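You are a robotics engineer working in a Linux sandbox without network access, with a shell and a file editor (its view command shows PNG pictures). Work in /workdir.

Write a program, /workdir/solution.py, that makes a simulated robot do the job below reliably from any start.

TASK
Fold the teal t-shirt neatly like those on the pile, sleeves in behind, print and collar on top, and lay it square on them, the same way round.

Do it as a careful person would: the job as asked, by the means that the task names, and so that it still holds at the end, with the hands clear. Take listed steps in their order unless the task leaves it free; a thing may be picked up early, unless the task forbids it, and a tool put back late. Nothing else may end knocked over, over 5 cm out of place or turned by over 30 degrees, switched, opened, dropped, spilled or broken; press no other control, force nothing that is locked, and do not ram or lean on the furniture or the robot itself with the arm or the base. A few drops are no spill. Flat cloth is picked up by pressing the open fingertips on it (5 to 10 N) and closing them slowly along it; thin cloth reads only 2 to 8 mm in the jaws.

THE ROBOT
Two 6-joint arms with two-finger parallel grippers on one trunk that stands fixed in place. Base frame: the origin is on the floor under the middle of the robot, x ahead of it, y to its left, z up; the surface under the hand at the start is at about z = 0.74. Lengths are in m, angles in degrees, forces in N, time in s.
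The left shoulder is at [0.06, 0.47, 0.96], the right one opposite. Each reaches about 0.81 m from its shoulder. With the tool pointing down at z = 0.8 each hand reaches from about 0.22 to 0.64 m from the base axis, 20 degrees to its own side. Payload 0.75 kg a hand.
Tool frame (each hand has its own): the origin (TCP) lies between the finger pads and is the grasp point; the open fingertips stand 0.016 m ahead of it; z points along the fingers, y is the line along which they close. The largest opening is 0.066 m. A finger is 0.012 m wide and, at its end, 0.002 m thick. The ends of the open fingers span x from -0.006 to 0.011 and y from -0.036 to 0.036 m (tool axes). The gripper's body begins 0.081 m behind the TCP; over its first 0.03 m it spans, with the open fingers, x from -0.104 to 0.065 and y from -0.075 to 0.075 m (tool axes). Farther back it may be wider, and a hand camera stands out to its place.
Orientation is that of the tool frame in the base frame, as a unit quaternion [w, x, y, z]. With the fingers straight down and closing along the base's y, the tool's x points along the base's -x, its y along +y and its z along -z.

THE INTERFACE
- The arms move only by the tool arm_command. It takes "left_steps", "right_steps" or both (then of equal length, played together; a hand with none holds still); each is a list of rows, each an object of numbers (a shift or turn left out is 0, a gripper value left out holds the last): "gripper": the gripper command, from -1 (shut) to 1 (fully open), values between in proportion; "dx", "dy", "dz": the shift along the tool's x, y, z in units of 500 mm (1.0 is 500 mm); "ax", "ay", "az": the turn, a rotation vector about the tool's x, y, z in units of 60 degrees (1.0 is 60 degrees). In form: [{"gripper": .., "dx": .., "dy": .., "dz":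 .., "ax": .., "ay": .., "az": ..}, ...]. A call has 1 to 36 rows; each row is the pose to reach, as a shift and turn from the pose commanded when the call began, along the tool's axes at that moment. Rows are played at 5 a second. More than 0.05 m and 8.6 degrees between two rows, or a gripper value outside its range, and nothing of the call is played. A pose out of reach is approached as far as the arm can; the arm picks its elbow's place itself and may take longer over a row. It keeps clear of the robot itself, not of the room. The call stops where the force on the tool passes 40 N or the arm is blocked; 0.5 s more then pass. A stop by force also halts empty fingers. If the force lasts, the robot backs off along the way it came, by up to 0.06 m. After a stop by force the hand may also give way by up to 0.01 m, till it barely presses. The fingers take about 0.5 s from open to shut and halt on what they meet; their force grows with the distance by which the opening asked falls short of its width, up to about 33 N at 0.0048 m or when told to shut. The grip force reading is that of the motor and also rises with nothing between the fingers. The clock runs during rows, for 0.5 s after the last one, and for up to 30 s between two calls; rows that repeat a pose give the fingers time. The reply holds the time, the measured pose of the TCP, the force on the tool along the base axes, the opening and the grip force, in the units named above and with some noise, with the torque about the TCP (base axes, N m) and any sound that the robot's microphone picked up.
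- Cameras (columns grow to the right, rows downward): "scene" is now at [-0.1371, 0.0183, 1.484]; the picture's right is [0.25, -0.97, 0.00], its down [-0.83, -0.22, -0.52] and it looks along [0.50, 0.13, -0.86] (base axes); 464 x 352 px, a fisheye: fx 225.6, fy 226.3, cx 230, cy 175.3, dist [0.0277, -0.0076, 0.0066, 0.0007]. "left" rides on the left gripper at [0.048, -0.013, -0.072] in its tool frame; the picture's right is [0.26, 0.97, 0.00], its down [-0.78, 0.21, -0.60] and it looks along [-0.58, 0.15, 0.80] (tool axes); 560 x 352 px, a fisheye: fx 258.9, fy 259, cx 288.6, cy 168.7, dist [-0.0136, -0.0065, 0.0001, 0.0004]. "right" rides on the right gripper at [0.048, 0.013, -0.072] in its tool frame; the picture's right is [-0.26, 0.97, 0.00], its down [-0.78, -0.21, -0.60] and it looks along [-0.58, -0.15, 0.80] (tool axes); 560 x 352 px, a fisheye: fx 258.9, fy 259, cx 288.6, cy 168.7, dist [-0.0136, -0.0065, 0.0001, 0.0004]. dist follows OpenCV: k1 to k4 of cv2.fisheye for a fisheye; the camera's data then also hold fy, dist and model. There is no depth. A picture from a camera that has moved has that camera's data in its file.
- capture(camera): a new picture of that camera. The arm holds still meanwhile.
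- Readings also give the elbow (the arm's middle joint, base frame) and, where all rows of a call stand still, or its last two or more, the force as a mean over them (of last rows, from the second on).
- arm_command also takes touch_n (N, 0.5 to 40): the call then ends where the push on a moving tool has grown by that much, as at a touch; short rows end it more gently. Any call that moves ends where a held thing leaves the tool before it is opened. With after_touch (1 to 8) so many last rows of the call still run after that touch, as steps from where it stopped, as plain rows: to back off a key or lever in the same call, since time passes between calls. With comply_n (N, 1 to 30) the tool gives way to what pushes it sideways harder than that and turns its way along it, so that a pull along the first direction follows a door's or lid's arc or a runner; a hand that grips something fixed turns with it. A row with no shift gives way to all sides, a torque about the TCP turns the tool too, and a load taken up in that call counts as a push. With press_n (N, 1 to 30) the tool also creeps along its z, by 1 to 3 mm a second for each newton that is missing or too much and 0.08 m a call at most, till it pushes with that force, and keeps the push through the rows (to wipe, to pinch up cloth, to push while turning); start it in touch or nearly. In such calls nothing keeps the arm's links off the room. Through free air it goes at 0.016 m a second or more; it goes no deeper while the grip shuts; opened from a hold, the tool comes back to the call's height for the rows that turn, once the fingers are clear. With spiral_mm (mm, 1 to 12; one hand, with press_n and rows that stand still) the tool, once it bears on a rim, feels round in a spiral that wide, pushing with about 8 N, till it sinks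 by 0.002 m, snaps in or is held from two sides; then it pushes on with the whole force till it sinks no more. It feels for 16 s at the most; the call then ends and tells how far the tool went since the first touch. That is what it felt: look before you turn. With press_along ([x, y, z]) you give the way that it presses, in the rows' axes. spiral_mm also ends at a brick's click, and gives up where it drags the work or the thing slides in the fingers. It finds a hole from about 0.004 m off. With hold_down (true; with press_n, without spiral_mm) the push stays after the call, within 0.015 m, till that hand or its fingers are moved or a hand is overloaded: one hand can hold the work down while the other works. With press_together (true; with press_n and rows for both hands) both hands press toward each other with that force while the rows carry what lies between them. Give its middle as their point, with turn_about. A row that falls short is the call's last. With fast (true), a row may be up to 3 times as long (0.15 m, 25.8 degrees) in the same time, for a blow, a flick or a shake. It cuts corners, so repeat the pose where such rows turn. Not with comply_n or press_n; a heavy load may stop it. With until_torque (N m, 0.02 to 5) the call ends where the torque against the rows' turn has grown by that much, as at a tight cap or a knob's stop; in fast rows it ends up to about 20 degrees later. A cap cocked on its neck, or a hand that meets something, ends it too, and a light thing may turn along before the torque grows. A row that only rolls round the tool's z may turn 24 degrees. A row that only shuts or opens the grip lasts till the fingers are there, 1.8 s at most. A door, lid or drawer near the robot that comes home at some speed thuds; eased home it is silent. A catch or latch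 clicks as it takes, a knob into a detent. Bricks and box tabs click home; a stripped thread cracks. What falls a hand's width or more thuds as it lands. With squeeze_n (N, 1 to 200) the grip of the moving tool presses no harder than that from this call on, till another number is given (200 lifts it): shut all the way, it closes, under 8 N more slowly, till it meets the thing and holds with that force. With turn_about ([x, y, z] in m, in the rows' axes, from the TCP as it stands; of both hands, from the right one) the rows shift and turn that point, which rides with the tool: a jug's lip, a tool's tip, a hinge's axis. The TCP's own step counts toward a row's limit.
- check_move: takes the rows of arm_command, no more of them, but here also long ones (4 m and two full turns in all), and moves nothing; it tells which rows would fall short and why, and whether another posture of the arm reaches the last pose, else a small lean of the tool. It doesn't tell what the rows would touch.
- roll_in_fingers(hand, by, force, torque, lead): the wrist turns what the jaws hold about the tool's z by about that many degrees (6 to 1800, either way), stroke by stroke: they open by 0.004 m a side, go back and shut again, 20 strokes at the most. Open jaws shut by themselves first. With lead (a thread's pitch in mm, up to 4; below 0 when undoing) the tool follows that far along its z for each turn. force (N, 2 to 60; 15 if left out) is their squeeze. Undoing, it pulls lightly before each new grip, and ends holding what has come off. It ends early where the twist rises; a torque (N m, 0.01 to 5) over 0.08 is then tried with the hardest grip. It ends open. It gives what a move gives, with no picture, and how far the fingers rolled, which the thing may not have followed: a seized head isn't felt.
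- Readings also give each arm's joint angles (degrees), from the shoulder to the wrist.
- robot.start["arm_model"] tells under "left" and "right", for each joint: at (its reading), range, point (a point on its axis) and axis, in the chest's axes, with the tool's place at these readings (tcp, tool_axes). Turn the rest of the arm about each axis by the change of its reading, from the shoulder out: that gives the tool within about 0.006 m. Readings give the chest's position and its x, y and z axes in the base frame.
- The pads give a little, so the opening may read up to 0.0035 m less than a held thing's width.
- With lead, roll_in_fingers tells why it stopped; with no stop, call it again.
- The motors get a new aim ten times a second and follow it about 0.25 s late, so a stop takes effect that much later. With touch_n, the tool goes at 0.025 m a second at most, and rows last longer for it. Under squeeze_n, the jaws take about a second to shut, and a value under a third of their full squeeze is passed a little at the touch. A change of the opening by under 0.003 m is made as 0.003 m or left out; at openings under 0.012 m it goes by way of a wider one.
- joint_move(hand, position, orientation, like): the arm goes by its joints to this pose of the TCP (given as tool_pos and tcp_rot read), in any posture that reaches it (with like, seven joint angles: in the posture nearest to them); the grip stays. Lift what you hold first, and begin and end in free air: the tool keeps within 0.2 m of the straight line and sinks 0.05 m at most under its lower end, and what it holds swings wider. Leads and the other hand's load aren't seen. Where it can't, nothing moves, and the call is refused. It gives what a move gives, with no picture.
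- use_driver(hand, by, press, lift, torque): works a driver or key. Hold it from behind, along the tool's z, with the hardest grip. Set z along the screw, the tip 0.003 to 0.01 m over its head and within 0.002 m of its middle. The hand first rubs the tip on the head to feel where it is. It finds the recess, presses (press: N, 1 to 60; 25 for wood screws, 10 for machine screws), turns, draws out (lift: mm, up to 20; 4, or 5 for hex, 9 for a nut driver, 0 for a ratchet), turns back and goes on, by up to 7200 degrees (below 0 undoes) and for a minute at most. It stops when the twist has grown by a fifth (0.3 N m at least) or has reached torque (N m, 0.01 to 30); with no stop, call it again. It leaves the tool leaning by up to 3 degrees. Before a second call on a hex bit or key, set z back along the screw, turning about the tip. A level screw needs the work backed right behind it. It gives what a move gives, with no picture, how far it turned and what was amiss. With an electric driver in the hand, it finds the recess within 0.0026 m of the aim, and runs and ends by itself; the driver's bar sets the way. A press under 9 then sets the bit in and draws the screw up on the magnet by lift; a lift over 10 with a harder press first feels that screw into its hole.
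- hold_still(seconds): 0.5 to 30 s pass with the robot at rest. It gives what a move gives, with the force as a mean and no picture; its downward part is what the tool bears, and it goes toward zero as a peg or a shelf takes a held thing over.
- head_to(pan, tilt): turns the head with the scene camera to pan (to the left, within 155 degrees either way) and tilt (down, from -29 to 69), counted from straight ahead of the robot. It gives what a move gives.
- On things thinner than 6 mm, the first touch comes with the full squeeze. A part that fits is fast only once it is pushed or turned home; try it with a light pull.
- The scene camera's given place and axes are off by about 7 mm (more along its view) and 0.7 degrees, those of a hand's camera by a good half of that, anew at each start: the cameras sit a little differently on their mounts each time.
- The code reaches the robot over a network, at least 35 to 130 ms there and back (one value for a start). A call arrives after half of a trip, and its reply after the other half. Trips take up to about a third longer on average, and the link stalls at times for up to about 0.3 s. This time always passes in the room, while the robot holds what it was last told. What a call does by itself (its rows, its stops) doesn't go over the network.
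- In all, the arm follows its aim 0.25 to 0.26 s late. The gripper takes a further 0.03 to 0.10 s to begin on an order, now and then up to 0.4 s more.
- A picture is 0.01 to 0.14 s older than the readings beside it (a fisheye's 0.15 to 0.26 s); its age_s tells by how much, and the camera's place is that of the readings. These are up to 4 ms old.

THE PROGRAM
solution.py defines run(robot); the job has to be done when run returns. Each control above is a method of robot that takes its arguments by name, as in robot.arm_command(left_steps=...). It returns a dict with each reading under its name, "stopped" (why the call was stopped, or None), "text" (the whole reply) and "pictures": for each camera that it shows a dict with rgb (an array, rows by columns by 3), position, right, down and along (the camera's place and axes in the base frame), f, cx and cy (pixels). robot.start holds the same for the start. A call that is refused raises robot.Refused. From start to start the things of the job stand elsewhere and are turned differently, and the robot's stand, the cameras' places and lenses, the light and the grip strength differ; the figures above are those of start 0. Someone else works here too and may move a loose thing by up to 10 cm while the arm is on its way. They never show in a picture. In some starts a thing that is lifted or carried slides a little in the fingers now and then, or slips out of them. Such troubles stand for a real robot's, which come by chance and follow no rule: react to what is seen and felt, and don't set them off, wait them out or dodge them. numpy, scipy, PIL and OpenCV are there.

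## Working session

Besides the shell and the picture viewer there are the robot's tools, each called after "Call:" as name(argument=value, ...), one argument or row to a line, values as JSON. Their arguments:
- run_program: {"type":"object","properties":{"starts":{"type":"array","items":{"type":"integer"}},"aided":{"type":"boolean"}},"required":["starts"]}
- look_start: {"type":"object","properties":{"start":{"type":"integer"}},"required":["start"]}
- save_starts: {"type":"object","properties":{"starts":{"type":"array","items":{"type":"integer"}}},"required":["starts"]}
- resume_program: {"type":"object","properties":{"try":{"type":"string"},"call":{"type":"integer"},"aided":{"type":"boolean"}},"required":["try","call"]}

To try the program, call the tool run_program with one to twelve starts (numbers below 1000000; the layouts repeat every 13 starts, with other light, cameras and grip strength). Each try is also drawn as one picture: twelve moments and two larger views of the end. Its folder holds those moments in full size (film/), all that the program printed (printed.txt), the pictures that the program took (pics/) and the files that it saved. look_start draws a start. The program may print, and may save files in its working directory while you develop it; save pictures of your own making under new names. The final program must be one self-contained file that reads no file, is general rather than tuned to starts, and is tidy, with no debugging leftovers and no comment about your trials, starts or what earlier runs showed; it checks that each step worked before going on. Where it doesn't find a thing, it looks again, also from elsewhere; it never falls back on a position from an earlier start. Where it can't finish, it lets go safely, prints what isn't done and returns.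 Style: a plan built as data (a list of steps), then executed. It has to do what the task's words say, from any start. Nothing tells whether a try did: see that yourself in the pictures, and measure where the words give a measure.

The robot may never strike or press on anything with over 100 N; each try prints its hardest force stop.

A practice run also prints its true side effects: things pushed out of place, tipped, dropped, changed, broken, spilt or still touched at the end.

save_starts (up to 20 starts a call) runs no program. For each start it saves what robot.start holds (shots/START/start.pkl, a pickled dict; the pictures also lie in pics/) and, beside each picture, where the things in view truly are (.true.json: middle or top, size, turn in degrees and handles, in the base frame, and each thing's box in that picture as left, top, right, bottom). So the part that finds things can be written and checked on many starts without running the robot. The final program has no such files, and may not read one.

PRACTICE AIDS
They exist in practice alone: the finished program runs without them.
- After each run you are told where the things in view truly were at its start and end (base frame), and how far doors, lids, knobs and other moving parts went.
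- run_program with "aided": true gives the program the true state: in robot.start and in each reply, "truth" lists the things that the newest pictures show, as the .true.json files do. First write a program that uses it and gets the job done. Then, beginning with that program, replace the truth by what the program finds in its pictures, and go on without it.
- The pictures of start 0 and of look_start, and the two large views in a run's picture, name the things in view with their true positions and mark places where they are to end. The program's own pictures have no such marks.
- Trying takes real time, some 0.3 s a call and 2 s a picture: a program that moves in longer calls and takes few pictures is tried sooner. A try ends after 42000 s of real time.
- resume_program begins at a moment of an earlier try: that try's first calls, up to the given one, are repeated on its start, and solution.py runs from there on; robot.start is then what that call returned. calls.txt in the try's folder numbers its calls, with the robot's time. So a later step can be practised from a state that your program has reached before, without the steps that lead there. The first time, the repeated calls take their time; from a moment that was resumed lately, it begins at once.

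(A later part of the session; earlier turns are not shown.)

```bash
cd /workdir; cat dev/p0_head.py dev/p1_vision.py
```

```text
"""Fold a flat t-shirt, sleeves behind and print on top, and lay it square on the pile.

The shirt is slid sideways and laid over on its print, which folds the first side in. The second
side and then the upper half are folded over, so that print and collar come on top again, and
the packet is drawn by one corner up on to the pile. The head's camera checks every step.

Shirt coordinates: u runs from the hem to the collar, v to the left of that; metres, degrees.
"""
from contextlib import contextmanager, suppress
from copy import copy
from dataclasses import dataclass, replace
from typing import Callable

import cv2
import numpy as np
from scipy.ndimage import binary_fill_holes
from scipy.optimize import least_squares
from scipy.spatial.transform import Rotation

TABLE_Z = 0.742
PILE_HEIGHT = 0.059
PACKET_HEIGHT = 0.022
SHIRT_LENGTH = 0.385
SHIRT_LEFT_HALF = ((0.0, 0.151), (0.228, 0.151), (0.220, 0.188), (0.304, 0.233),
                   (0.360, 0.120), (0.379, 0.070), (0.393, 0.050), (0.385, 0.030))
HEM_CORNER, SLEEVE_TIP = SHIRT_LEFT_HALF[0], SHIRT_LEFT_HALF[3]
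HALF_WIDTH = 0.086
PRINT_U = 0.275
PRINT_SIZE = 0.14
# How far toward the collar, from the centre of the pile's outline, its middle and a shirt's print lie.
PILE_MIDDLE, PILE_PRINT = 0.012, -0.005


class Trouble(Exception):
    """A step did not go as planned."""


def heading(degrees):
    """Horizontal unit vector."""
    return np.array([np.cos(np.radians(degrees)), np.sin(np.radians(degrees))])


def bearing(vector):
    return np.degrees(np.arctan2(vector[1], vector[0]))


def unit(vector):
    return heading(bearing(vector))


def wrap(degrees):
    return (degrees + 180) % 360 - 180


def turn(vector):
    """Rotation matrix of a rotation vector in degrees."""
    return Rotation.from_rotvec(vector, degrees=True).as_matrix()


def turn_vector(matrix):
    return Rotation.from_matrix(matrix).as_rotvec(degrees=True)


# ---------------------------------------------------------------- shapes

def clip_polygon(points, inside):
    """The part of a polygon where the linear function inside is positive."""
    kept = []
    for a, b in zip(points, np.roll(points, -1, axis=0)):
        fa, fb = inside(a), inside(b)
        if fa >= 0:
            kept.append(a)
        if fa * fb < 0:
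            kept.append(a + (b - a) * fa / (fa - fb))
    return np.array(kept)


def distance_to_outline(points, polygon):
    sides = np.roll(polygon, -1, axis=0) - polygon
    offsets = points[:, None] - polygon
    along = np.clip((offsets * sides).sum(2) / ((sides ** 2).sum(1) + 1e-12), 0, 1)
    return np.linalg.norm(offsets - along[..., None] * sides, axis=2).min(1)


@dataclass(frozen=True)
class Shirt:
    """A shirt on the table: its place, its folds (none by default) and its rim's heights.

    Each entry of free names fields that vary together when the shape is fitted to a picture;
    most_wrong is the area (m2) by which the cloth may differ from the shape.
    """
    x: float = 0.0
    y: float = 0.0
    yaw: float = 0.0
    left: float = 0.3
    right: float = 0.3
    left_flare: float = 0.0
    right_flare: float = 0.0
    length: float = SHIRT_LENGTH
    scale: float = 1.0
    heights: tuple = (0.002,)
    half_outline: tuple = SHIRT_LEFT_HALF
    free: tuple = ()
    most_wrong: float = 0.005

    @property
    def centre(self):
        return np.array([self.x, self.y])

    @property
    def up(self):
        return heading(self.yaw)

    @property
    def across(self):
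        return heading(self.yaw + 90)

    @property
    def bottom(self):
        return SHIRT_LENGTH - self.length

    def at(self, u, v):
        along = u - SHIRT_LENGTH + self.length / 2
        return self.centre + self.scale * (self.up * along + self.across * v)

    def side(self, sign, u):
        """v of the left (sign 1) or right (sign -1) fold at u."""
        width, flare = (self.left, self.left_flare) if sign > 0 else (self.right, self.right_flare)
        return sign * (width + flare * (u - SHIRT_LENGTH + self.length / 2))

    def moved(self, centre, yaw):
        return replace(self, x=centre[0], y=centre[1], yaw=yaw)

    def outline(self):
        points = np.array([*self.half_outline, *((u, -v) for u, v in self.half_outline[::-1])])
        points[points[:, 0] == 0, 0] = min(self.bottom, 0)
        points = clip_polygon(points, lambda p: self.side(1, p[0]) - p[1])
        points = clip_polygon(points, lambda p: p[1] - self.side(-1, p[0]))
        points = clip_polygon(points, lambda p: p[0] - self.bottom)
        return np.array([self.at(u, v) for u, v in points])


FLAT = Shirt(most_wrong=0.02)
ONE_SIDE_IN = Shirt(right=HALF_WIDTH, heights=(0.005,), free=(("right",), ("right_flare",)))
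STRIP = Shirt(left=HALF_WIDTH, right=HALF_WIDTH, heights=(0.008,),
              free=(("left", "right"), ("left_flare", "right_flare"), ("length",)))
PACKET = Shirt(left=HALF_WIDTH, right=HALF_WIDTH, length=0.185, heights=(0.006, 0.018),
               half_outline=((0.0, 0.15), (SHIRT_LENGTH, 0.15)), free=(("left", "right"), ("length",)))
PILE = Shirt(left=0.085, right=0.085, length=0.18, heights=(0.012, PILE_HEIGHT - 0.01))


# ---------------------------------------------------------------- seeing

MAP_ORIGIN = np.array([0.20, -0.74])
MAP_SIZE = (370, 620)
MAP_STEP = 0.002
LEAST_SEEN = 0.5
LEAST_LIKENESS = 0.4


class Camera:
    """The fisheye of one picture, with a correction (shift, turn) of its given pose."""

    def __init__(self, picture, correction):
        self.picture = picture
        self.position = np.array(picture["position"]) + correction[:3]
        axes = np.array([picture[name] for name in ("right", "down", "along")])
        self.axes = axes @ turn(correction[3:]).T

    def project(self, points):
        x, y, z = np.moveaxis((points - self.position) @ self.axes.T, -1, 0)
        radius = np.hypot(x, y) + 1e-12
        angle = np.arctan2(radius, z)
        pic = self.picture
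        scale = angle * np.polyval([*pic["dist"][::-1], 1], angle ** 2) / radius
        return np.stack([pic["cx"] + pic["f"] * scale * x, pic["cy"] + pic["fy"] * scale * y], -1)

    def sample(self, points):
        pixels = self.project(points).astype(np.float32)
        return cv2.remap(np.float32(self.picture["rgb"]), pixels, None, cv2.INTER_CUBIC)


def disc(radius):
    size = 2 * round(radius / MAP_STEP) + 1
    return cv2.getStructuringElement(cv2.MORPH_ELLIPSE, (size, size))


def grown(mask, radius):
    """A mask of the map grown by radius, or shrunk if that is negative."""
    operation = cv2.dilate if radius > 0 else cv2.erode
    return operation(np.uint8(mask), disc(abs(radius))) > 0


def large_parts(mask, area):
    _, labels, stats, _ = cv2.connectedComponentsWithStats(np.uint8(mask))
    return mask & (stats[labels, cv2.CC_STAT_AREA] * MAP_STEP ** 2 > area)


def map_points(mask):
    return MAP_ORIGIN + np.argwhere(mask)[:, ::-1] * MAP_STEP


class View:
    """A picture redrawn as a map of the table: where there is cloth, print and bare table."""

    def __init__(self, camera):
        self.camera = camera
        x, y = np.meshgrid(*(MAP_ORIGIN[i] + MAP_STEP * np.arange(MAP_SIZE[i]) for i in (0, 1)))
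        rgb = camera.sample(np.dstack([x, y, np.full_like(x, TABLE_Z)]))
        red, green, blue = np.moveaxis(rgb, -1, 0)
        tealish = (green > 1.4 * red + 8) & (abs(blue - green) < 0.3 * green)
        woody = (red > 1.1 * blue) & (green > np.percentile(green, 45))
        if min(tealish.sum(), woody.sum()) < 1000:
            raise Trouble("no teal cloth is in view")
        colours = np.array([np.median(rgb[tealish], axis=0), np.median(rgb[woody], axis=0)])
        teal, wood = np.moveaxis(rgb @ np.linalg.pinv(colours), -1, 0)
        bluish = blue * colours[0, 1] > 1.3 * green * colours[0, 2]
        plain = large_parts(grown((teal > np.maximum(3 * wood, 0.2)) & ~bluish, -0.002), 0.001)
        self.cloth = binary_fill_holes(grown(plain, 0.01) & (teal > np.maximum(wood, 0.2)))
        self.bare = large_parts((wood > np.maximum(teal, 0.4)) & ~self.cloth, 0.008)
        self.ink = np.clip(wood - 0.12, 0, 1) * ~grown(self.bare, 0.008)
        self.rim_mask = self.cloth & grown(~self.cloth, 0.002) & grown(self.bare, 0.006)

    @property
    def rim(self):
        return map_points(self.rim_mask)

    def without(self, shirt, margin):
        """The same view with nothing seen at and about a shape."""
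        view, keep = copy(self), ~grown(self.mask(shirt), margin)
        view.cloth, view.bare, view.rim_mask = self.cloth & keep, self.bare & keep, self.rim_mask & keep
        return view

    def on_map(self, points, height):
        """Where points at a height over the table appear on the map."""
        eye = self.camera.position
        return eye[:2] + (points - eye[:2]) * (eye[2] - TABLE_Z) / (eye[2] - TABLE_Z - height)

    def silhouette(self, shirt):
        outline = shirt.outline()
        levels = [self.on_map(outline, height) for height in shirt.heights]
        if len(levels) == 1:
            return levels[0]
        points = np.vstack(levels)
        return points[cv2.convexHull(np.float32(points), returnPoints=False)[:, 0]]

    def mask(self, shirt):
        corners = np.int32((self.silhouette(shirt) - MAP_ORIGIN) / MAP_STEP * 16)
        return cv2.fillPoly(np.zeros(MAP_SIZE[::-1], np.uint8), [corners], 1, shift=4) > 0

    def search(self, shirt, yaws):
        """The place and yaw at which the shape best covers cloth and leaves the table bare."""
        def coarse(image):
            return cv2.resize(np.float32(image), None, fx=0.25, fy=0.25, interpolation=cv2.INTER_AREA)

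        evidence = coarse(np.float32(self.cloth) - self.bare)
        middle = np.array(MAP_SIZE) // 8
        start = MAP_ORIGIN + middle * 4 * MAP_STEP
        found = []
        for yaw in yaws:
            inside = self.mask(shirt.moved(start, yaw))
            pattern = coarse(2.0 * inside - grown(inside, 0.03))
            score = cv2.filter2D(evidence, -1, pattern, anchor=tuple(middle.tolist()),
                                 borderType=cv2.BORDER_CONSTANT)
            _, best, _, place = cv2.minMaxLoc(score)
            found.append((best, shirt.moved(MAP_ORIGIN + np.array(place) * 4 * MAP_STEP, yaw)))
        return max(found, key=lambda item: item[0])[1]

    def refine(self, shirt):
        """Fit the shape to the cloth's rim."""
        groups = [("x",), ("y",), ("yaw",), *shirt.free]
        spread = np.array([0.05, 0.05, 20] + [0.2 if "flare" in g[0] else 0.03 for g in shirt.free])

        def varied(changes):
            values = {name: getattr(shirt, name) + change
                      for group, change in zip(groups, changes * spread) for name in group}
            return replace(shirt, **values)

        rim, changes = self.rim, np.zeros(len(groups))
        for reach, softness in ((0.035, 0.008), (0.015, 0.003)):
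            near = rim[distance_to_outline(rim, self.silhouette(varied(changes))) < reach][::2]
            changes = least_squares(
                lambda c: np.append(distance_to_outline(near, self.silhouette(varied(c))), 0.005 * c),
                changes, bounds=(-1, 1), loss="cauchy", f_scale=softness, xtol=1e-3, max_nfev=25).x
        return varied(changes)

    def misfit(self, shirt):
        """Share of the shape that is seen as cloth, and the area (m2) lacking or sticking out."""
        inside = self.mask(shirt)
        lacking = grown(inside, -0.012) & self.bare
        _, pieces = cv2.connectedComponents(np.uint8(self.cloth))
        joined = np.isin(pieces, pieces[inside]) & (pieces > 0)
        beyond = joined & ~grown(inside, 0.014)
        seen = (inside & self.cloth).sum() / max(inside.sum(), 1)
        return seen, (lacking.sum() + beyond.sum()) * MAP_STEP ** 2

    def fit(self, shirt, yaws):
        """The shape where it is seen; where its width is free, other widths are tried as well."""
        for change in (0, -0.02, 0.02) if shirt.free else (0,):
            guess = replace(shirt, **{name: getattr(shirt, name) + change
                                      for group in shirt.free[:1] for name in group})
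            found = self.refine(self.search(guess, yaws))
            seen, wrong = self.misfit(found)
            if seen > LEAST_SEEN and wrong < shirt.most_wrong:
                return found
        raise Trouble("the cloth is not seen in the shape that it should have")

    def corner(self, near, direction, beyond=0.04):
        """The point of the cloth's rim about a place that lies farthest in a direction."""
        offsets = self.rim - near
        points = self.rim[(np.linalg.norm(offsets, axis=1) < 0.04) & (offsets @ direction < beyond)]
        if len(points) < 10:
            return near
        reach = points @ direction
        return points[reach > reach.max() - 0.003].mean(0)

    def edge(self, near, direction):
        """The point of the cloth's rim that lies from a place in a direction, or just behind it."""
        offsets = self.rim - near
        ahead, aside = offsets @ direction, offsets @ heading(bearing(direction) + 90)
        close = (abs(ahead) < 0.03) & (abs(aside) < 0.008)
        return near + direction * (np.median(ahead[close]) if close.any() else 0)

    def shortfall(self, shirt, v):
        """How much shorter than the shape the cloth is, from hem to shoulder, about the line at v."""
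        band = replace(shirt, length=shirt.length + 0.08, half_outline=((0.0, 0.015), (SHIRT_LENGTH, 0.015)))
        band = self.mask(band.moved(shirt.centre + v * shirt.across, shirt.yaw))
        return shirt.length * (1 - (band & self.cloth).sum() / (band & self.mask(shirt)).sum())

    def extent(self, height):
        """The longer side of the smallest rectangle round the largest piece of cloth, at that height."""
        pieces, _ = cv2.findContours(np.uint8(self.cloth), cv2.RETR_EXTERNAL, cv2.CHAIN_APPROX_SIMPLE)
        _, sides, _ = cv2.minAreaRect(max(pieces, key=cv2.contourArea))
        return max(sides) * MAP_STEP * (1 - height / (self.camera.position[2] - TABLE_Z))

    def change_since(self, earlier):
        """The area (m2) that has turned from cloth to bare table, or back."""
        gone = grown(earlier.cloth, -0.008) & self.bare
        come = grown(earlier.bare, -0.008) & self.cloth
        return (gone | come).sum() * MAP_STEP ** 2

    def ink_patch(self, centre, yaw, height, size):
        """A square of the print's map at a height; rows run along the yaw, columns across it."""
        steps = np.arange(-size / 2, size / 2 + 1e-6, MAP_STEP)
        points = centre + steps[:, None, None] * heading(yaw) + steps[:, None] * heading(yaw + 90)
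        cells = (self.on_map(points, height) - MAP_ORIGIN) / MAP_STEP
        return cv2.remap(np.float32(self.ink), np.float32(cells), None, cv2.INTER_LINEAR)

    def find_print(self, pattern, near, height):
        """The middle and yaw of the print that lies about a place, at that height."""
        def match(yaw):
            patch = self.ink_patch(near, yaw, height, PRINT_SIZE + 0.14)
            _, score, _, place = cv2.minMaxLoc(cv2.matchTemplate(patch, pattern, cv2.TM_CCOEFF_NORMED))
            across, up = np.array(place) * MAP_STEP - 0.07
            return score, yaw, near + up * heading(yaw) + across * heading(yaw + 90)

        _, rough, _ = max(map(match, range(-180, 180, 8)))
        score, yaw, centre = max(map(match, range(rough - 7, rough + 8)))
        if score < LEAST_LIKENESS:
            raise Trouble("the print is not seen")
        return centre, yaw
```

```bash
cd /workdir; cat dev/p2_motion.py
```

```text
# ---------------------------------------------------------------- moving

HANDS = ("left", "right")
SHOULDERS = {"left": np.array([0.06, 0.47, 0.96]), "right": np.array([0.06, -0.47, 0.96])}
UPPER_ARM, FOREARM, WRIST_TO_TIP = 0.306, 0.300, 0.216
UPPER_ARM_LOWEST = np.radians(81)
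FINGERS_DOWN = np.diag([-1.0, 1.0, -1.0])
TCP_TO_TIP = np.array([0.0025, 0.0, 0.016])
WIDE = 0.066
THICKEST_BITE = 0.014
ARM_STIFFNESS = 1200


@dataclass(frozen=True)
class Pose:
    """The fingertips' middle, the lower one's height, and the hand's yaw, lean and opening.

    At yaw 0 the fingers close along y and the hand's camera is on the robot's side.
    The lean is a horizontal vector: its length in degrees, the way in which the fingers point.
    """
    place: np.ndarray
    height: float
    yaw: float
    lean: np.ndarray = (0.0, 0.0)
    opening: float = 0.04

    @property
    def axes(self):
        return turn([self.lean[1], -self.lean[0], 0]) @ turn([0, 0, self.yaw]) @ FINGERS_DOWN

    @property
    def tip(self):
        return np.append(self.place, TABLE_Z + self.height + abs(self.axes[2, 1]) * self.opening / 2)

    @property
    def tcp(self):
        return self.tip - self.axes @ TCP_TO_TIP

    def but(self, shift=(0, 0), rise=0.0, tilt=(0, 0), **changes):
        """A copy that is shifted, raised, leant further, or has other fields."""
        moved = replace(self, place=np.add(self.place, shift), height=self.height + rise,
                        lean=np.add(self.lean, tilt))
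        return replace(moved, **changes)

    def toward(self, other, share):
        return Pose(*(np.add(mine, share * np.subtract(theirs, mine))
                      for mine, theirs in zip(vars(self).values(), vars(other).values())))


def wrist(pose):
    return pose.tip - WRIST_TO_TIP * pose.axes[:, 2]


def reach_to_spare(hand, pose):
    """How much farther from its shoulder the wrist could go, horizontally."""
    x, y, z = wrist(pose) - SHOULDERS[hand]
    elbow_z = UPPER_ARM * np.cos(UPPER_ARM_LOWEST)
    if z > 2 * elbow_z:
        farthest = np.sqrt((UPPER_ARM + FOREARM - 0.002) ** 2 - z ** 2)
    else:
        farthest = UPPER_ARM * np.sin(UPPER_ARM_LOWEST) + np.sqrt(FOREARM ** 2 - (z - elbow_z) ** 2)
    return farthest - np.hypot(x, y)


def within_reach(hand, pose, level=False):
    """The pose, leant as little as keeps the arm from being stretched straight.

    With level, the fingertips stay level if they can, and more reach is kept in hand.
    """
    away = unit(wrist(pose) - SHOULDERS[hand])
    along = heading(pose.yaw) * (heading(pose.yaw) @ away)
    for askew in (0, 0.15, 0.4, 1) if level else (1,):
        for degrees in range(0, 45, 2):
            leant = pose.but(tilt=degrees * unit(along + askew * (away - along)))
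            if reach_to_spare(hand, leant) >= (0.021 if level else 0.013):
                return leant
    raise Trouble(f"a place is out of the {hand} hand's reach")


class Arms:
    """Moves the hands through poses and keeps track of what they were last told."""

    def __init__(self, robot):
        self.robot = robot
        self.reply = robot.start
        self.aim = {hand: self.measured(hand, near_yaw=0) for hand in HANDS}

    def measured(self, hand, near_yaw=None):
        w, x, y, z = self.reply[f"{hand}_tcp_rot"]
        axes = Rotation.from_quat([x, y, z, w]).as_matrix()
        tip = np.array(self.reply[f"{hand}_tool_pos"]) + axes @ TCP_TO_TIP
        lean = unit(axes[:, 2]) * np.degrees(np.arccos(min(-axes[2, 2], 1)))
        yaw = bearing(-(turn([-lean[1], lean[0], 0]) @ axes)[:, 0])
        near_yaw = self.aim[hand].yaw if near_yaw is None else near_yaw
        pose = Pose(tip[:2], 0.0, near_yaw + wrap(yaw - near_yaw), lean, self.reply[f"{hand}_width"])
        return pose.but(height=tip[2] - pose.tip[2])

    def move(self, *stages, step=0.04, **options):
        """Go through the stages, each a dict of poses by hand, by at most step metres a row."""
        last = {hand: self.aim[hand] for hand in stages[0]}
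        rows = []
        for stage in stages:
            stage = {hand: within_reach(hand, pose) for hand, pose in stage.items()}
            count = 1
            for hand, pose in stage.items():
                angle = np.hypot(pose.yaw - last[hand].yaw, np.linalg.norm(pose.lean - last[hand].lean))
                count = max(count, np.linalg.norm(pose.tip - last[hand].tip) / step, angle / 7.5)
            count = int(np.ceil(count))
            rows += [{hand: last[hand].toward(pose, (i + 1) / count) for hand, pose in stage.items()}
                     for i in range(count)]
            last = stage
        for first in range(0, len(rows), 36):
            self.play(rows[first:first + 36], **options)

    def play(self, rows, **options):
        steps = {f"{hand}_steps": [self.row(hand, row[hand]) for row in rows] for hand in rows[0]}
        self.reply = self.robot.arm_command(**steps, **options)
        self.aim.update(rows[-1])
        short = [f"{key}: {value}" for key, value in self.reply.items() if "out of reach" in key]
        if self.reply["stopped"] or short:
            for hand in rows[0]:
                pose = self.measured(hand)
                self.aim[hand] = pose if pose.opening > THICKEST_BITE else pose.but(opening=0)
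            raise Trouble(self.reply["stopped"] or short[0])

    def row(self, hand, pose):
        axes = self.aim[hand].axes
        shift = axes.T @ (pose.tcp - self.aim[hand].tcp) / 0.5
        rotation = turn_vector(axes.T @ pose.axes) / 60
        gripper = np.clip(2 * pose.opening / WIDE - 1, -1, 1)
        return dict(zip(("dx", "dy", "dz", "ax", "ay", "az", "gripper"),
                        map(float, [*shift, *rotation, gripper])))

    def push(self, hand):
        return self.reply[f"{hand}_contact_force"][2]

    def width(self, hand):
        return self.reply[f"{hand}_width"]


def each(poses, **changes):
    """The same change to the pose of every hand."""
    return {hand: pose.but(**changes) for hand, pose in poses.items()}
```

```bash
cd /workdir; cat dev/p3_steps.py
```

```text
# ---------------------------------------------------------------- the job

SIDES = {"left": 1, "right": -1}
HEAD_POSES = ((-10, 52), (-24, 48), (6, 48))
TRIES = 4
MOVED_AREA = 0.0005
STRAY_AREA = 0.003
SLIGHT_PLEAT = 0.016
LARGEST_PACKET = 0.225
RIM_SCALE = 0.994
TURNING_LAG = 0.022


@dataclass(frozen=True)
class Bite:
    """A way to pinch: the opening, how far a hand draws in and eases off as it shuts, and the squeeze.

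    Fingers that read less than the least width hold too few layers of the cloth.
    """
    opening: float
    draw: float = 0.0
    ease: float = 0.0
    squeeze: float = 200
    least: float = 0.0012


@dataclass(frozen=True)
class Spot:
    """Where the shirt has to lie, how nearly, and the holds (u, v, the hand's yaw on it) to slide it by."""
    centre: np.ndarray
    yaw: float
    margin: float
    holds: dict
    opening: float = 0.04

    def has(self, shirt):
        return np.linalg.norm(shirt.centre - self.centre) < self.margin and abs(shirt.yaw - self.yaw) < 11


FLAT_BITE = Bite(0.038, squeeze=12, least=0.0026)
EDGE_BITE = Bite(0.04, draw=0.013)
SHOULDER_BITE = Bite(0.055, draw=0.01, ease=0.003, least=0.0022)
CORNER_BITE = Bite(WIDE, draw=0.012, ease=0.003, least=0.0035)

SIDEWAYS = Spot(np.array([0.46, 0.02]), 91, 0.05, {"left": (0.27, 0.122, -40), "right": (0.075, -0.09, -30)})
LAID_OVER = Spot(np.array([0.515, 0.017]), 90, 0.05, {"left": (0.30, 0.0, -180), "right": (0.07, 0.0, 0)})
COLLAR_NEAR = Spot(np.array([0.435, 0.0]), 180, 0.027,
                   {"left": (0.32, -0.05, -270), "right": (0.10, 0.045, -126)})

# The right hand with its camera looking down on the origin.
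CAMERA_DOWN = Pose(np.array([0.012, -0.034]), 0.33, 110, 52 * heading(290), WIDE)

# Turning the shirt: the centres that it passes, and the share of the turn that is done there.
TURN_WAY = (((0.45, 0.11), 0.05), ((0.475, 0.095), 0.45))

# Laying the shirt over: where it is pinched (u, v), and where the fingertips go (x, height).
FLIP_COLLAR, FLIP_HEM = (0.335, 0.090), (0.035, 0.095)
FLIP_WAY = ((0.235, 0.342), (0.25, 0.33), (0.262, 0.30), (0.28, 0.28), (0.32, 0.225), (0.345, 0.205),
            (0.43, 0.15), (0.57, 0.025), (0.59, 0.003))

# Folding: how far each hand rolls either way, the arc's height over its span, and where the pinched
# cuff and hem corner go (u, distance from the first fold) or the shoulders (past the hem, aside).
SIDE_ROLL, SIDE_ARC = 70, 0.425
CUFF_GOAL, HEM_GOAL = (0.312, 0.083), (0.023, 0.161)
HALF_ROLL, HALF_ARC = 56, 0.25
SHOULDER_U, SHOULDER_GOAL = 0.348, (-0.012, 0.013)

# Drawing the packet on to the pile: the way's angle to the pile's axis, and the corner's height.
DRAW_ANGLE, DRAW_HEIGHT = 50, 0.15


class Job:
    """What is known of the shirt and the pile, and the actions that change it.

    An action returns the shirt as it should lie afterwards; a check looks whether it does.
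    """

    def __init__(self, robot):
        self.robot = robot
        self.troubles = (Trouble, robot.Refused)
        self.arms = Arms(robot)
        self.correction = np.zeros(6)
        self.waiting = {}
        self.watchful = True
        self.head = self.view = self.shirt_view = None
        self.shirt = self.pile = self.pattern = self.turned_by = None

    def carry_out(self, step):
        """Do a step and check it; after a trouble, try anew if the shirt still has the shape it had."""
        self.watchful = True
        for tries_left in reversed(range(TRIES)):
            waiting = self.waiting
            try:
                if step.spot:
                    self.fetch(step.spot)
                expected = step.action(self)
                self.park(step.waiting)
                self.from_any_side(step.check, expected)
                return
            except self.troubles as trouble:
                if not tries_left or self.pile is None:
                    raise
                print(f"Could not {step.what}: {trouble}. Trying again.")
                self.let_go()
                self.park(waiting)
                self.from_any_side(Job.see_again, self.shirt)

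    def fetch(self, find_spot):
        """Slide the shirt to its spot if it lies elsewhere."""
        for _ in range(2):
            spot = find_spot(self)
            if not spot.has(self.shirt):
                expected = self.slide_to(spot)
                self.park(self.waiting)
                self.from_any_side(Job.see_again, expected)

    # ------------------------------------------------------------ looking

    def look(self, camera="scene"):
        picture = self.robot.capture(camera=camera)["pictures"][camera]
        return View(Camera(picture, self.correction if camera == "scene" else np.zeros(6)))

    def correct_camera(self, shift):
        self.correction[:3] += shift
        self.view = View(Camera(self.view.camera.picture, self.correction))

    def from_any_side(self, check, expected):
        """Make a check in a new picture; if it fails, turn the head and look again."""
        for pose in HEAD_POSES:
            if pose != self.head:
                self.robot.head_to(pan=pose[0], tilt=pose[1])
                self.head = pose
            try:
                self.view = self.look()
                return check(self, expected)
            except Trouble:
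                if pose == HEAD_POSES[-1]:
                    raise

    def see_shirt(self, expected):
        self.shirt_view = self.view.without(self.pile, 0.016)
        self.shirt = self.shirt_view.fit(expected, expected.yaw + np.arange(-32, 33, 8))

    def see_pile(self):
        """Find the pile by its outline, and which way round it lies by its print."""
        view = self.view.without(self.shirt, 0.01)
        rough = view.search(PILE, range(-45, 45, 9))
        _, yaw = view.find_print(self.pattern, rough.centre, PILE_HEIGHT)
        self.pile = view.fit(PILE, [yaw])

    def see_both(self, expected):
        self.see_shirt(expected)
        self.see_pile()

    def see_again(self, expected):
        """Find the shirt anew, and the pile too unless an arm hides it."""
        self.see_shirt(expected)
        with suppress(Trouble):
            self.see_pile()

    def see_everything(self, expected):
        """Find the shirt, whose size tells how far the camera's height is off, its print and the pile."""
        view = self.view
        shirt = view.fit(expected, range(-180, 180, 12))
        scale = view.refine(replace(shirt, scale=RIM_SCALE, free=(("scale",),))).scale
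        self.correct_camera([0, 0, (view.camera.position[2] - TABLE_Z) * (RIM_SCALE / scale - 1)])
        shirt = self.shirt = self.view.fit(expected, [shirt.yaw])
        self.pattern = self.view.ink_patch(shirt.at(PRINT_U, 0), shirt.yaw, 0.002, PRINT_SIZE)
        self.see_pile()

    def see_turned(self, expected):
        """The hands turned the shirt about a known point, which tells how far the camera is off."""
        self.see_shirt(expected)
        miss = self.shirt.centre - expected.centre
        if np.linalg.norm(miss) > 0.06 or abs(self.shirt.yaw - expected.yaw) > 20:
            raise Trouble("the shirt did not go with the hands")
        gain = np.eye(2) - turn([0, 0, self.turned_by])[:2, :2]
        self.correct_camera([*-np.linalg.solve(gain.T @ gain + 0.04 * np.eye(2), gain.T @ miss), 0])
        self.see_shirt(expected)

    def deepest_pleat(self):
        """The length of cloth that a pleat takes up, and the v of the side where that is most."""
        return max((self.shirt_view.shortfall(self.shirt, v), v) for v in (-0.1, 0.1))

    def see_smooth(self, expected):
        self.see_shirt(expected)
        if self.deepest_pleat()[0] > 1.5 * SLIGHT_PLEAT:
            raise Trouble("a pleat is left")

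    def print_error(self, view):
        """How far the print on top of the pile lies from where it belongs, and how far it is turned."""
        goal = self.pile.centre + PILE_PRINT * self.pile.up
        centre, yaw = view.find_print(self.pattern, goal, PILE_HEIGHT + PACKET_HEIGHT)
        return centre - goal, wrap(yaw - self.pile.yaw)

    def see_on_pile(self, expected):
        """No cloth lies beside the pile, the print is square on it, and from above nothing sticks out."""
        if self.view.without(expected, 0.03).cloth.sum() * MAP_STEP ** 2 > STRAY_AREA:
            raise Trouble("cloth lies beside the pile")
        shift, angle = self.print_error(self.view)
        if np.linalg.norm(shift) > 0.035 or abs(angle) > 17:
            raise Trouble("the shirt does not lie square on the pile")
        self.park({"right": CAMERA_DOWN.but(self.pile.centre)})
        if self.look("right").extent(PILE_HEIGHT + PACKET_HEIGHT) > LARGEST_PACKET:
            raise Trouble("cloth sticks out of the pile")

    # ------------------------------------------------------------ handling cloth

    def park(self, poses):
        """Lift the hands and take them to where they hide nothing."""
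        self.waiting, aims = poses, self.arms.aim
        for _ in range(2):
            with self.else_let_go():
                lifted = {hand: aims[hand].but(height=max(aims[hand].height, 0.1)) for hand in poses}
                return self.arms.move(lifted, poses, step=0.048)
        raise Trouble("the hands cannot get clear")

    def let_go(self):
        """Open the fingers where they are, then lift them."""
        for hand, pose in self.arms.aim.items():
            opened = pose.but(opening=max(pose.opening, 0.04))
            lifted = opened.but(height=max(pose.height, 0.15))
            with suppress(*self.troubles):
                self.arms.move({hand: opened}, {hand: opened}, {hand: lifted})

    @contextmanager
    def else_let_go(self):
        """For moves that only leave the cloth: if one is stopped, let go where the hands are and go on."""
        try:
            yield
        except Trouble:
            self.let_go()

    def hover(self, poses):
        """Bring the hands close over the cloth, and see that it still lies where it did."""
        poses = {hand: within_reach(hand, pose, level=True) for hand, pose in poses.items()}
        self.arms.move(each(poses, rise=0.09), each(poses, rise=0.018))
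        if self.watchful and self.look().change_since(self.view) > MOVED_AREA:
            self.watchful = False
            raise Trouble("something has been moved")
        return poses

    def press(self, poses, force):
        """Lower the hovering fingertips till they press with that force; returns the poses told."""
        arms = self.arms
        idle = {hand: np.clip(arms.push(hand), 2, 5) for hand in poses}
        poses = {hand: pose.but(np.clip(pose.place - arms.measured(hand).place, -0.008, 0.008), -0.004)
                 for hand, pose in poses.items()}
        for _ in range(8):
            arms.move(poses, step=0.015)
            lacking = {hand: force + idle[hand] - arms.push(hand) for hand in poses}
            if max(lacking.values()) < 1.5:
                return poses
            poses = {hand: pose.but(rise=-np.clip(lacking[hand] / ARM_STIFFNESS, 0, 0.004))
                     for hand, pose in poses.items()}
        raise Trouble("the fingers do not meet the table")

    def pinch(self, poses, bite):
        """Pinch up the cloth; returns the poses at which the shut fingers touch the table."""
        arms, held, centre = self.arms, {}, self.shirt.centre
        poses = self.hover(each(poses, opening=bite.opening))
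        middle = np.mean([pose.place for pose in poses.values()], axis=0) if len(poses) > 1 else centre
        draws = {hand: bite.draw * unit(middle - pose.place) for hand, pose in poses.items()}
        for force in (6.5, 8, 9):
            pressed = self.press(poses, force)
            floors = {hand: arms.measured(hand).height for hand in poses}
            shut = {hand: pose.but(draws[hand], bite.ease, opening=0) for hand, pose in pressed.items()}
            with suppress(Trouble):
                arms.move(shut, step=0.004, squeeze_n=bite.squeeze)
            for hand in shut:
                if bite.least < arms.width(hand) < THICKEST_BITE:
                    held[hand] = poses.pop(hand).but(draws[hand], height=floors[hand], opening=0)
            if not poses:
                return held
            arms.move(each(poses, rise=0.004), each(poses, rise=0.04))
            wider = min(bite.opening + 0.008, WIDE)
            poses = {hand: pose.but(0.006 * unit(centre - pose.place), opening=wider)
                     for hand, pose in poses.items()}
            arms.move(each(poses, rise=0.018))
        raise Trouble("the fingers do not catch the cloth")

    def carry(self, held, stages):
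        """Carry pinched cloth through the stages; after a stop, to the nearer end of the way."""
        try:
            self.arms.move(*stages, step=0.03)
        except Trouble:
            way = [held, *stages]
            gaps = [np.linalg.norm(stage["right"].tip - self.arms.aim["right"].tip) for stage in way]
            reached = np.argmin(gaps)
            if reached < len(stages) / 2:
                self.arms.move(*way[max(reached - 1, 0)::-1], step=0.03)
                raise
            self.arms.move(*way[reached:], step=0.03)

    def fold_over(self, held, ends, arc, opening):
        """Carry pinched cloth along arcs to the end poses, let it go and stroke its edge flat."""
        heights = {hand: arc * np.linalg.norm(ends[hand].place - pose.place) for hand, pose in held.items()}
        stages = [{hand: pose.toward(ends[hand], (1 - np.cos(angle)) / 2)
                             .but(rise=0.003 + heights[hand] * np.sin(angle)) for hand, pose in held.items()}
                  for angle in np.linspace(0, np.pi, 11)[1:]]
        self.carry(held, stages)
        opened = each(stages[-1], opening=opening)
        stroked = {hand: pose.but(0.011 * heading(pose.yaw + 90 * SIDES[hand]))
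                   for hand, pose in opened.items()}
        with self.else_let_go():
            self.arms.move(opened, stroked, step=0.02)
            self.arms.move(each(stroked, rise=0.06), step=0.02)

    def slide_to(self, spot, by_way_of=()):
        """Press on the shirt and slide it to a spot, by way of other centres and yaws.

        Two hands part a little as they go, which keeps the cloth between them taut.
        """
        start = last = self.shirt

        def hands_on(shirt, spread, heights):
            poses = {}
            for hand, (u, v, hand_yaw) in spot.holds.items():
                place = shirt.centre + (shirt.at(u, v) - shirt.centre) * (1 + spread)
                pose = Pose(place, heights[hand], shirt.yaw + hand_yaw, opening=spot.opening)
                poses[hand] = within_reach(hand, pose, level=True)
            return poses

        shirts = []
        for centre, yaw in (*by_way_of, (spot.centre, spot.yaw + TURNING_LAG * (spot.yaw - start.yaw))):
            shift, angle = centre - last.centre, yaw - last.yaw
            count = int(np.ceil(max(abs(angle) / 14, np.linalg.norm(shift) / 0.07, 1)))
            shirts += [start.moved(last.centre + shift * share, last.yaw + angle * share)
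                       for share in np.linspace(0, 1, count + 1)[1:]]
            last = shirts[-1]
        pressed = self.press(self.hover(hands_on(start, 0, dict.fromkeys(spot.holds, 0.002))), 4.5)
        heights = {hand: pose.height + 0.002 for hand, pose in pressed.items()}
        spreads = np.linspace(0.03, 0.06, len(shirts) + 1)[1:]
        stages = [hands_on(shirt, spread, heights) for shirt, spread in zip(shirts, spreads)]
        try:
            self.arms.move(*stages)
        finally:
            self.shirt = replace(start, yaw=self.arms.aim["right"].yaw - spot.holds["right"][2])
        return last

    def lengthwise_grips(self, collar, hem, lean=0):
        """Both hands at places near collar and hem, closing across the shirt and leaning inward."""
        shirt = self.shirt
        return {"left": Pose(collar, 0, shirt.yaw - 180, -lean * shirt.up),
                "right": Pose(hem, 0, shirt.yaw, lean * shirt.up)}

    # ------------------------------------------------------------ the actions

    def expect_flat_shirt(self):
        return FLAT

    def turn_shirt(self):
        """Draw the shirt to the left, then turn it, so that no part is pushed ahead of the hands."""
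        self.turned_by = SIDEWAYS.yaw - self.shirt.yaw
        way = [(np.array(centre), self.shirt.yaw + share * self.turned_by) for centre, share in TURN_WAY]
        return self.slide_to(SIDEWAYS, way)

    def smooth_out(self):
        """If turning has left a pleat, stroke collar and hem apart along the side where it is deepest."""
        shirt = self.shirt
        depth, v = self.deepest_pleat()
        if depth > SLIGHT_PLEAT:
            grips = self.lengthwise_grips(shirt.at(0.30, v), shirt.at(0.07, v), 24)
            pressed = self.press(self.hover(each(grips, rise=0.002)), 4.5)
            parted = {hand: pose.but(SIDES[hand] * (depth / 2 + 0.012) * shirt.up, 0.002)
                      for hand, pose in pressed.items()}
            self.arms.move(parted, step=0.015)
        return shirt

    def flip_over(self):
        """Lift the near fold line till the shirt hangs, and lay it down print under, side on top."""
        shirt = self.shirt
        held = self.pinch(self.lengthwise_grips(shirt.at(*FLIP_COLLAR), shirt.at(*FLIP_HEM), 24), FLAT_BITE)
        span = np.linalg.norm(held["left"].place - held["right"].place) + 0.004
        middle = (held["left"].place + held["right"].place) / 2

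        def at(x, rise):
            return {hand: pose.but(place=np.array([x, middle[1] + SIDES[hand] * span / 2]), rise=rise)
                    for hand, pose in held.items()}

        stages = [each(held, rise=0.03), at(middle[0] - 0.02, 0.17), *(at(x, rise) for x, rise in FLIP_WAY)]
        self.carry(held, stages)
        opened = each(stages[-1], opening=0.05)
        with self.else_let_go():
            self.arms.move(opened, each(opened, rise=0.06), step=0.03)
        return ONE_SIDE_IN.moved((FLIP_WAY[-1][0] - HALF_WIDTH, shirt.y), 90)

    def fold_side(self):
        """Fold the near side in by its sleeve and hem; the hands roll so that the bites turn over."""
        shirt, view = self.shirt, self.shirt_view
        up, across = shirt.up, shirt.across
        sleeve = view.corner(shirt.at(*SLEEVE_TIP), across + 0.3 * up)
        cuff = view.edge(sleeve + 0.02 * up - 0.035 * across, up) - 0.012 * up
        hem = view.corner(shirt.at(*HEM_CORNER), across - up) + 0.01 * up - 0.018 * across
        grips = {hand: pose.but(yaw=pose.yaw - SIDES[hand] * SIDE_ROLL)
                 for hand, pose in self.lengthwise_grips(cuff, hem).items()}
        held, ends = self.pinch(grips, EDGE_BITE), {}
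        for hand, (u, gap) in zip(HANDS, (CUFF_GOAL, HEM_GOAL)):
            pose, side = held[hand], SIDES[hand]
            ends[hand] = pose.but(place=shirt.at(u, shirt.side(-1, u) + gap),
                                  yaw=pose.yaw + 2 * SIDE_ROLL * side, lean=-20 * side * up)
        self.fold_over(held, ends, SIDE_ARC, 0.035)
        return STRIP.moved(shirt.centre, shirt.yaw)

    def turn_strip(self):
        shirt = self.shirt
        halfway = (shirt.centre + COLLAR_NEAR.centre) / 2 + [0.008, -0.01], (shirt.yaw + COLLAR_NEAR.yaw) / 2
        return self.slide_to(COLLAR_NEAR, [halfway])

    def fold_half(self):
        """Fold the shoulders over to the hem, so low that the sleeves have no room to swing out."""
        shirt, grips, ends = self.shirt, {}, {}
        for hand, side in SIDES.items():
            inward = side * shirt.across
            edge = self.shirt_view.edge(shirt.at(0.33, shirt.side(-side, 0.33)), -inward)
            place = edge + (SHOULDER_U - 0.33) * shirt.up + 0.014 * inward
            grips[hand] = Pose(place, 0.002, shirt.yaw - 180 - (90 + HALF_ROLL) * side, 26 * inward)
        held = self.pinch(grips, SHOULDER_BITE)
        past_hem, aside = SHOULDER_GOAL
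        fold = shirt.at((SHOULDER_U + shirt.bottom - past_hem) / 2, 0)
        for hand, side in SIDES.items():
            pose, inward = held[hand], side * shirt.across
            travel = 2 * ((fold - pose.place) @ shirt.up) * shirt.up - aside * shirt.across
            ends[hand] = pose.but(travel - 0.012 * inward, 0.012, yaw=pose.yaw + 2 * HALF_ROLL * side,
                                  lean=35 * inward - 10 * shirt.up)
        self.fold_over(held, ends, HALF_ARC, 0.025)
        return replace(PACKET.moved(shirt.at(0.09, 0), shirt.yaw - 180), left=shirt.left, right=shirt.right)

    def spot_by_pile(self):
        """Where the packet's diagonal points at the pile's middle, along the way that it is drawn."""
        pile = self.pile
        centre = pile.centre + PILE_MIDDLE * pile.up + 0.315 * heading(pile.yaw + DRAW_ANGLE - 2)
        holds = {"right": (self.shirt.bottom + 0.075, 0, 25)}
        return Spot(centre, pile.yaw + DRAW_ANGLE - 44, 0.02, holds, WIDE)

    def bring_to_pile(self):
        return self.slide_to(self.spot_by_pile())

    def draw_on_pile(self):
        """Scoop up the packet's nearest corner and draw it over the pile, the last bit by sight."""
        pile, shirt = self.pile, self.shirt
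        inward, back = heading(shirt.yaw + 42), heading(pile.yaw + DRAW_ANGLE)
        corner = shirt.at(shirt.bottom, -shirt.right)
        place = self.shirt_view.corner(corner, -inward, beyond=0.008) + 0.008 * heading(shirt.yaw + 75)
        held = self.pinch({"right": Pose(place, 0.003, bearing(inward) - 90, 20 * inward)}, CORNER_BITE)
        pile_corner = pile.centre - 0.075 * pile.up - (shirt.right + 0.017) * pile.across
        goal = pile_corner + ((held["right"].place - corner) @ inward) * heading(pile.yaw + 42)
        short = {"right": Pose(goal + 0.023 * back, PILE_HEIGHT + 0.028, pile.yaw - 45, opening=0)}
        self.carry(held, [each(held, height=0.04), each(held, height=DRAW_HEIGHT),
                          each(short, shift=0.055 * back, height=DRAW_HEIGHT), short])
        lacking = 0.028
        with suppress(Trouble):
            seen = np.clip(self.print_error(self.look())[0] @ back, -0.01, 0.06)
            lacking = (lacking + seen) / 2
        end = each(short, shift=-lacking * back, rise=-0.012)
        with self.else_let_go():
            self.arms.move(end, step=0.012)
            self.arms.move(each(end, opening=0.03), each(end, opening=0.03, height=0.16))
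        return replace(pile, heights=(0.012, PILE_HEIGHT + PACKET_HEIGHT))


# ---------------------------------------------------------------- the plan

@dataclass(frozen=True)
class Step:
    """An action, where the hands wait after it, the check that it worked, and where it needs the shirt."""
    what: str
    action: Callable
    waiting: dict
    check: Callable
    spot: Callable = None


def beside(left_yaw, right_yaw):
    return {"left": Pose(np.array([0.36, 0.31]), 0.15, left_yaw),
            "right": Pose(np.array([0.40, -0.25]), 0.17, right_yaw)}


def past_pile(left_yaw, right_yaw):
    return {**beside(left_yaw, right_yaw), "right": Pose(np.array([0.33, -0.52]), 0.2, right_yaw)}


ASTRIDE = {hand: Pose(np.array([0.42, 0.2 * side]), 0.12, -90 * side, (0, -25 * side))
           for hand, side in SIDES.items()}

PLAN = [
    Step("find the shirt and the pile", Job.expect_flat_shirt, past_pile(-35, -20), Job.see_everything),
    Step("turn the shirt sideways", Job.turn_shirt, beside(-90, 90), Job.see_turned),
    Step("smooth it out", Job.smooth_out, beside(-90, 90), Job.see_smooth),
    Step("turn it over, one side in", Job.flip_over, beside(-90, 90), Job.see_shirt, lambda _: SIDEWAYS),
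    Step("fold the other side in", Job.fold_side, beside(-181, -36), Job.see_shirt, lambda _: LAID_OVER),
    Step("turn its collar toward the robot", Job.turn_strip, ASTRIDE, Job.see_shirt, lambda _: LAID_OVER),
    Step("fold it in half", Job.fold_half, past_pile(-90, 20), Job.see_both, lambda _: COLLAR_NEAR),
    Step("slide it up to the pile", Job.bring_to_pile, past_pile(-90, -30), Job.see_both),
    Step("lay it on the pile", Job.draw_on_pile, past_pile(-90, -30), Job.see_on_pile, Job.spot_by_pile),
]


def run(robot):
    job = Job(robot)
    for number, step in enumerate(PLAN):
        try:
            job.carry_out(step)
        except job.troubles as trouble:
            job.let_go()
            print(f"Stopped: {trouble}. Not done: {'; '.join(left.what for left in PLAN[number:])}.")
            return
    print("The shirt lies folded on the pile.")
```

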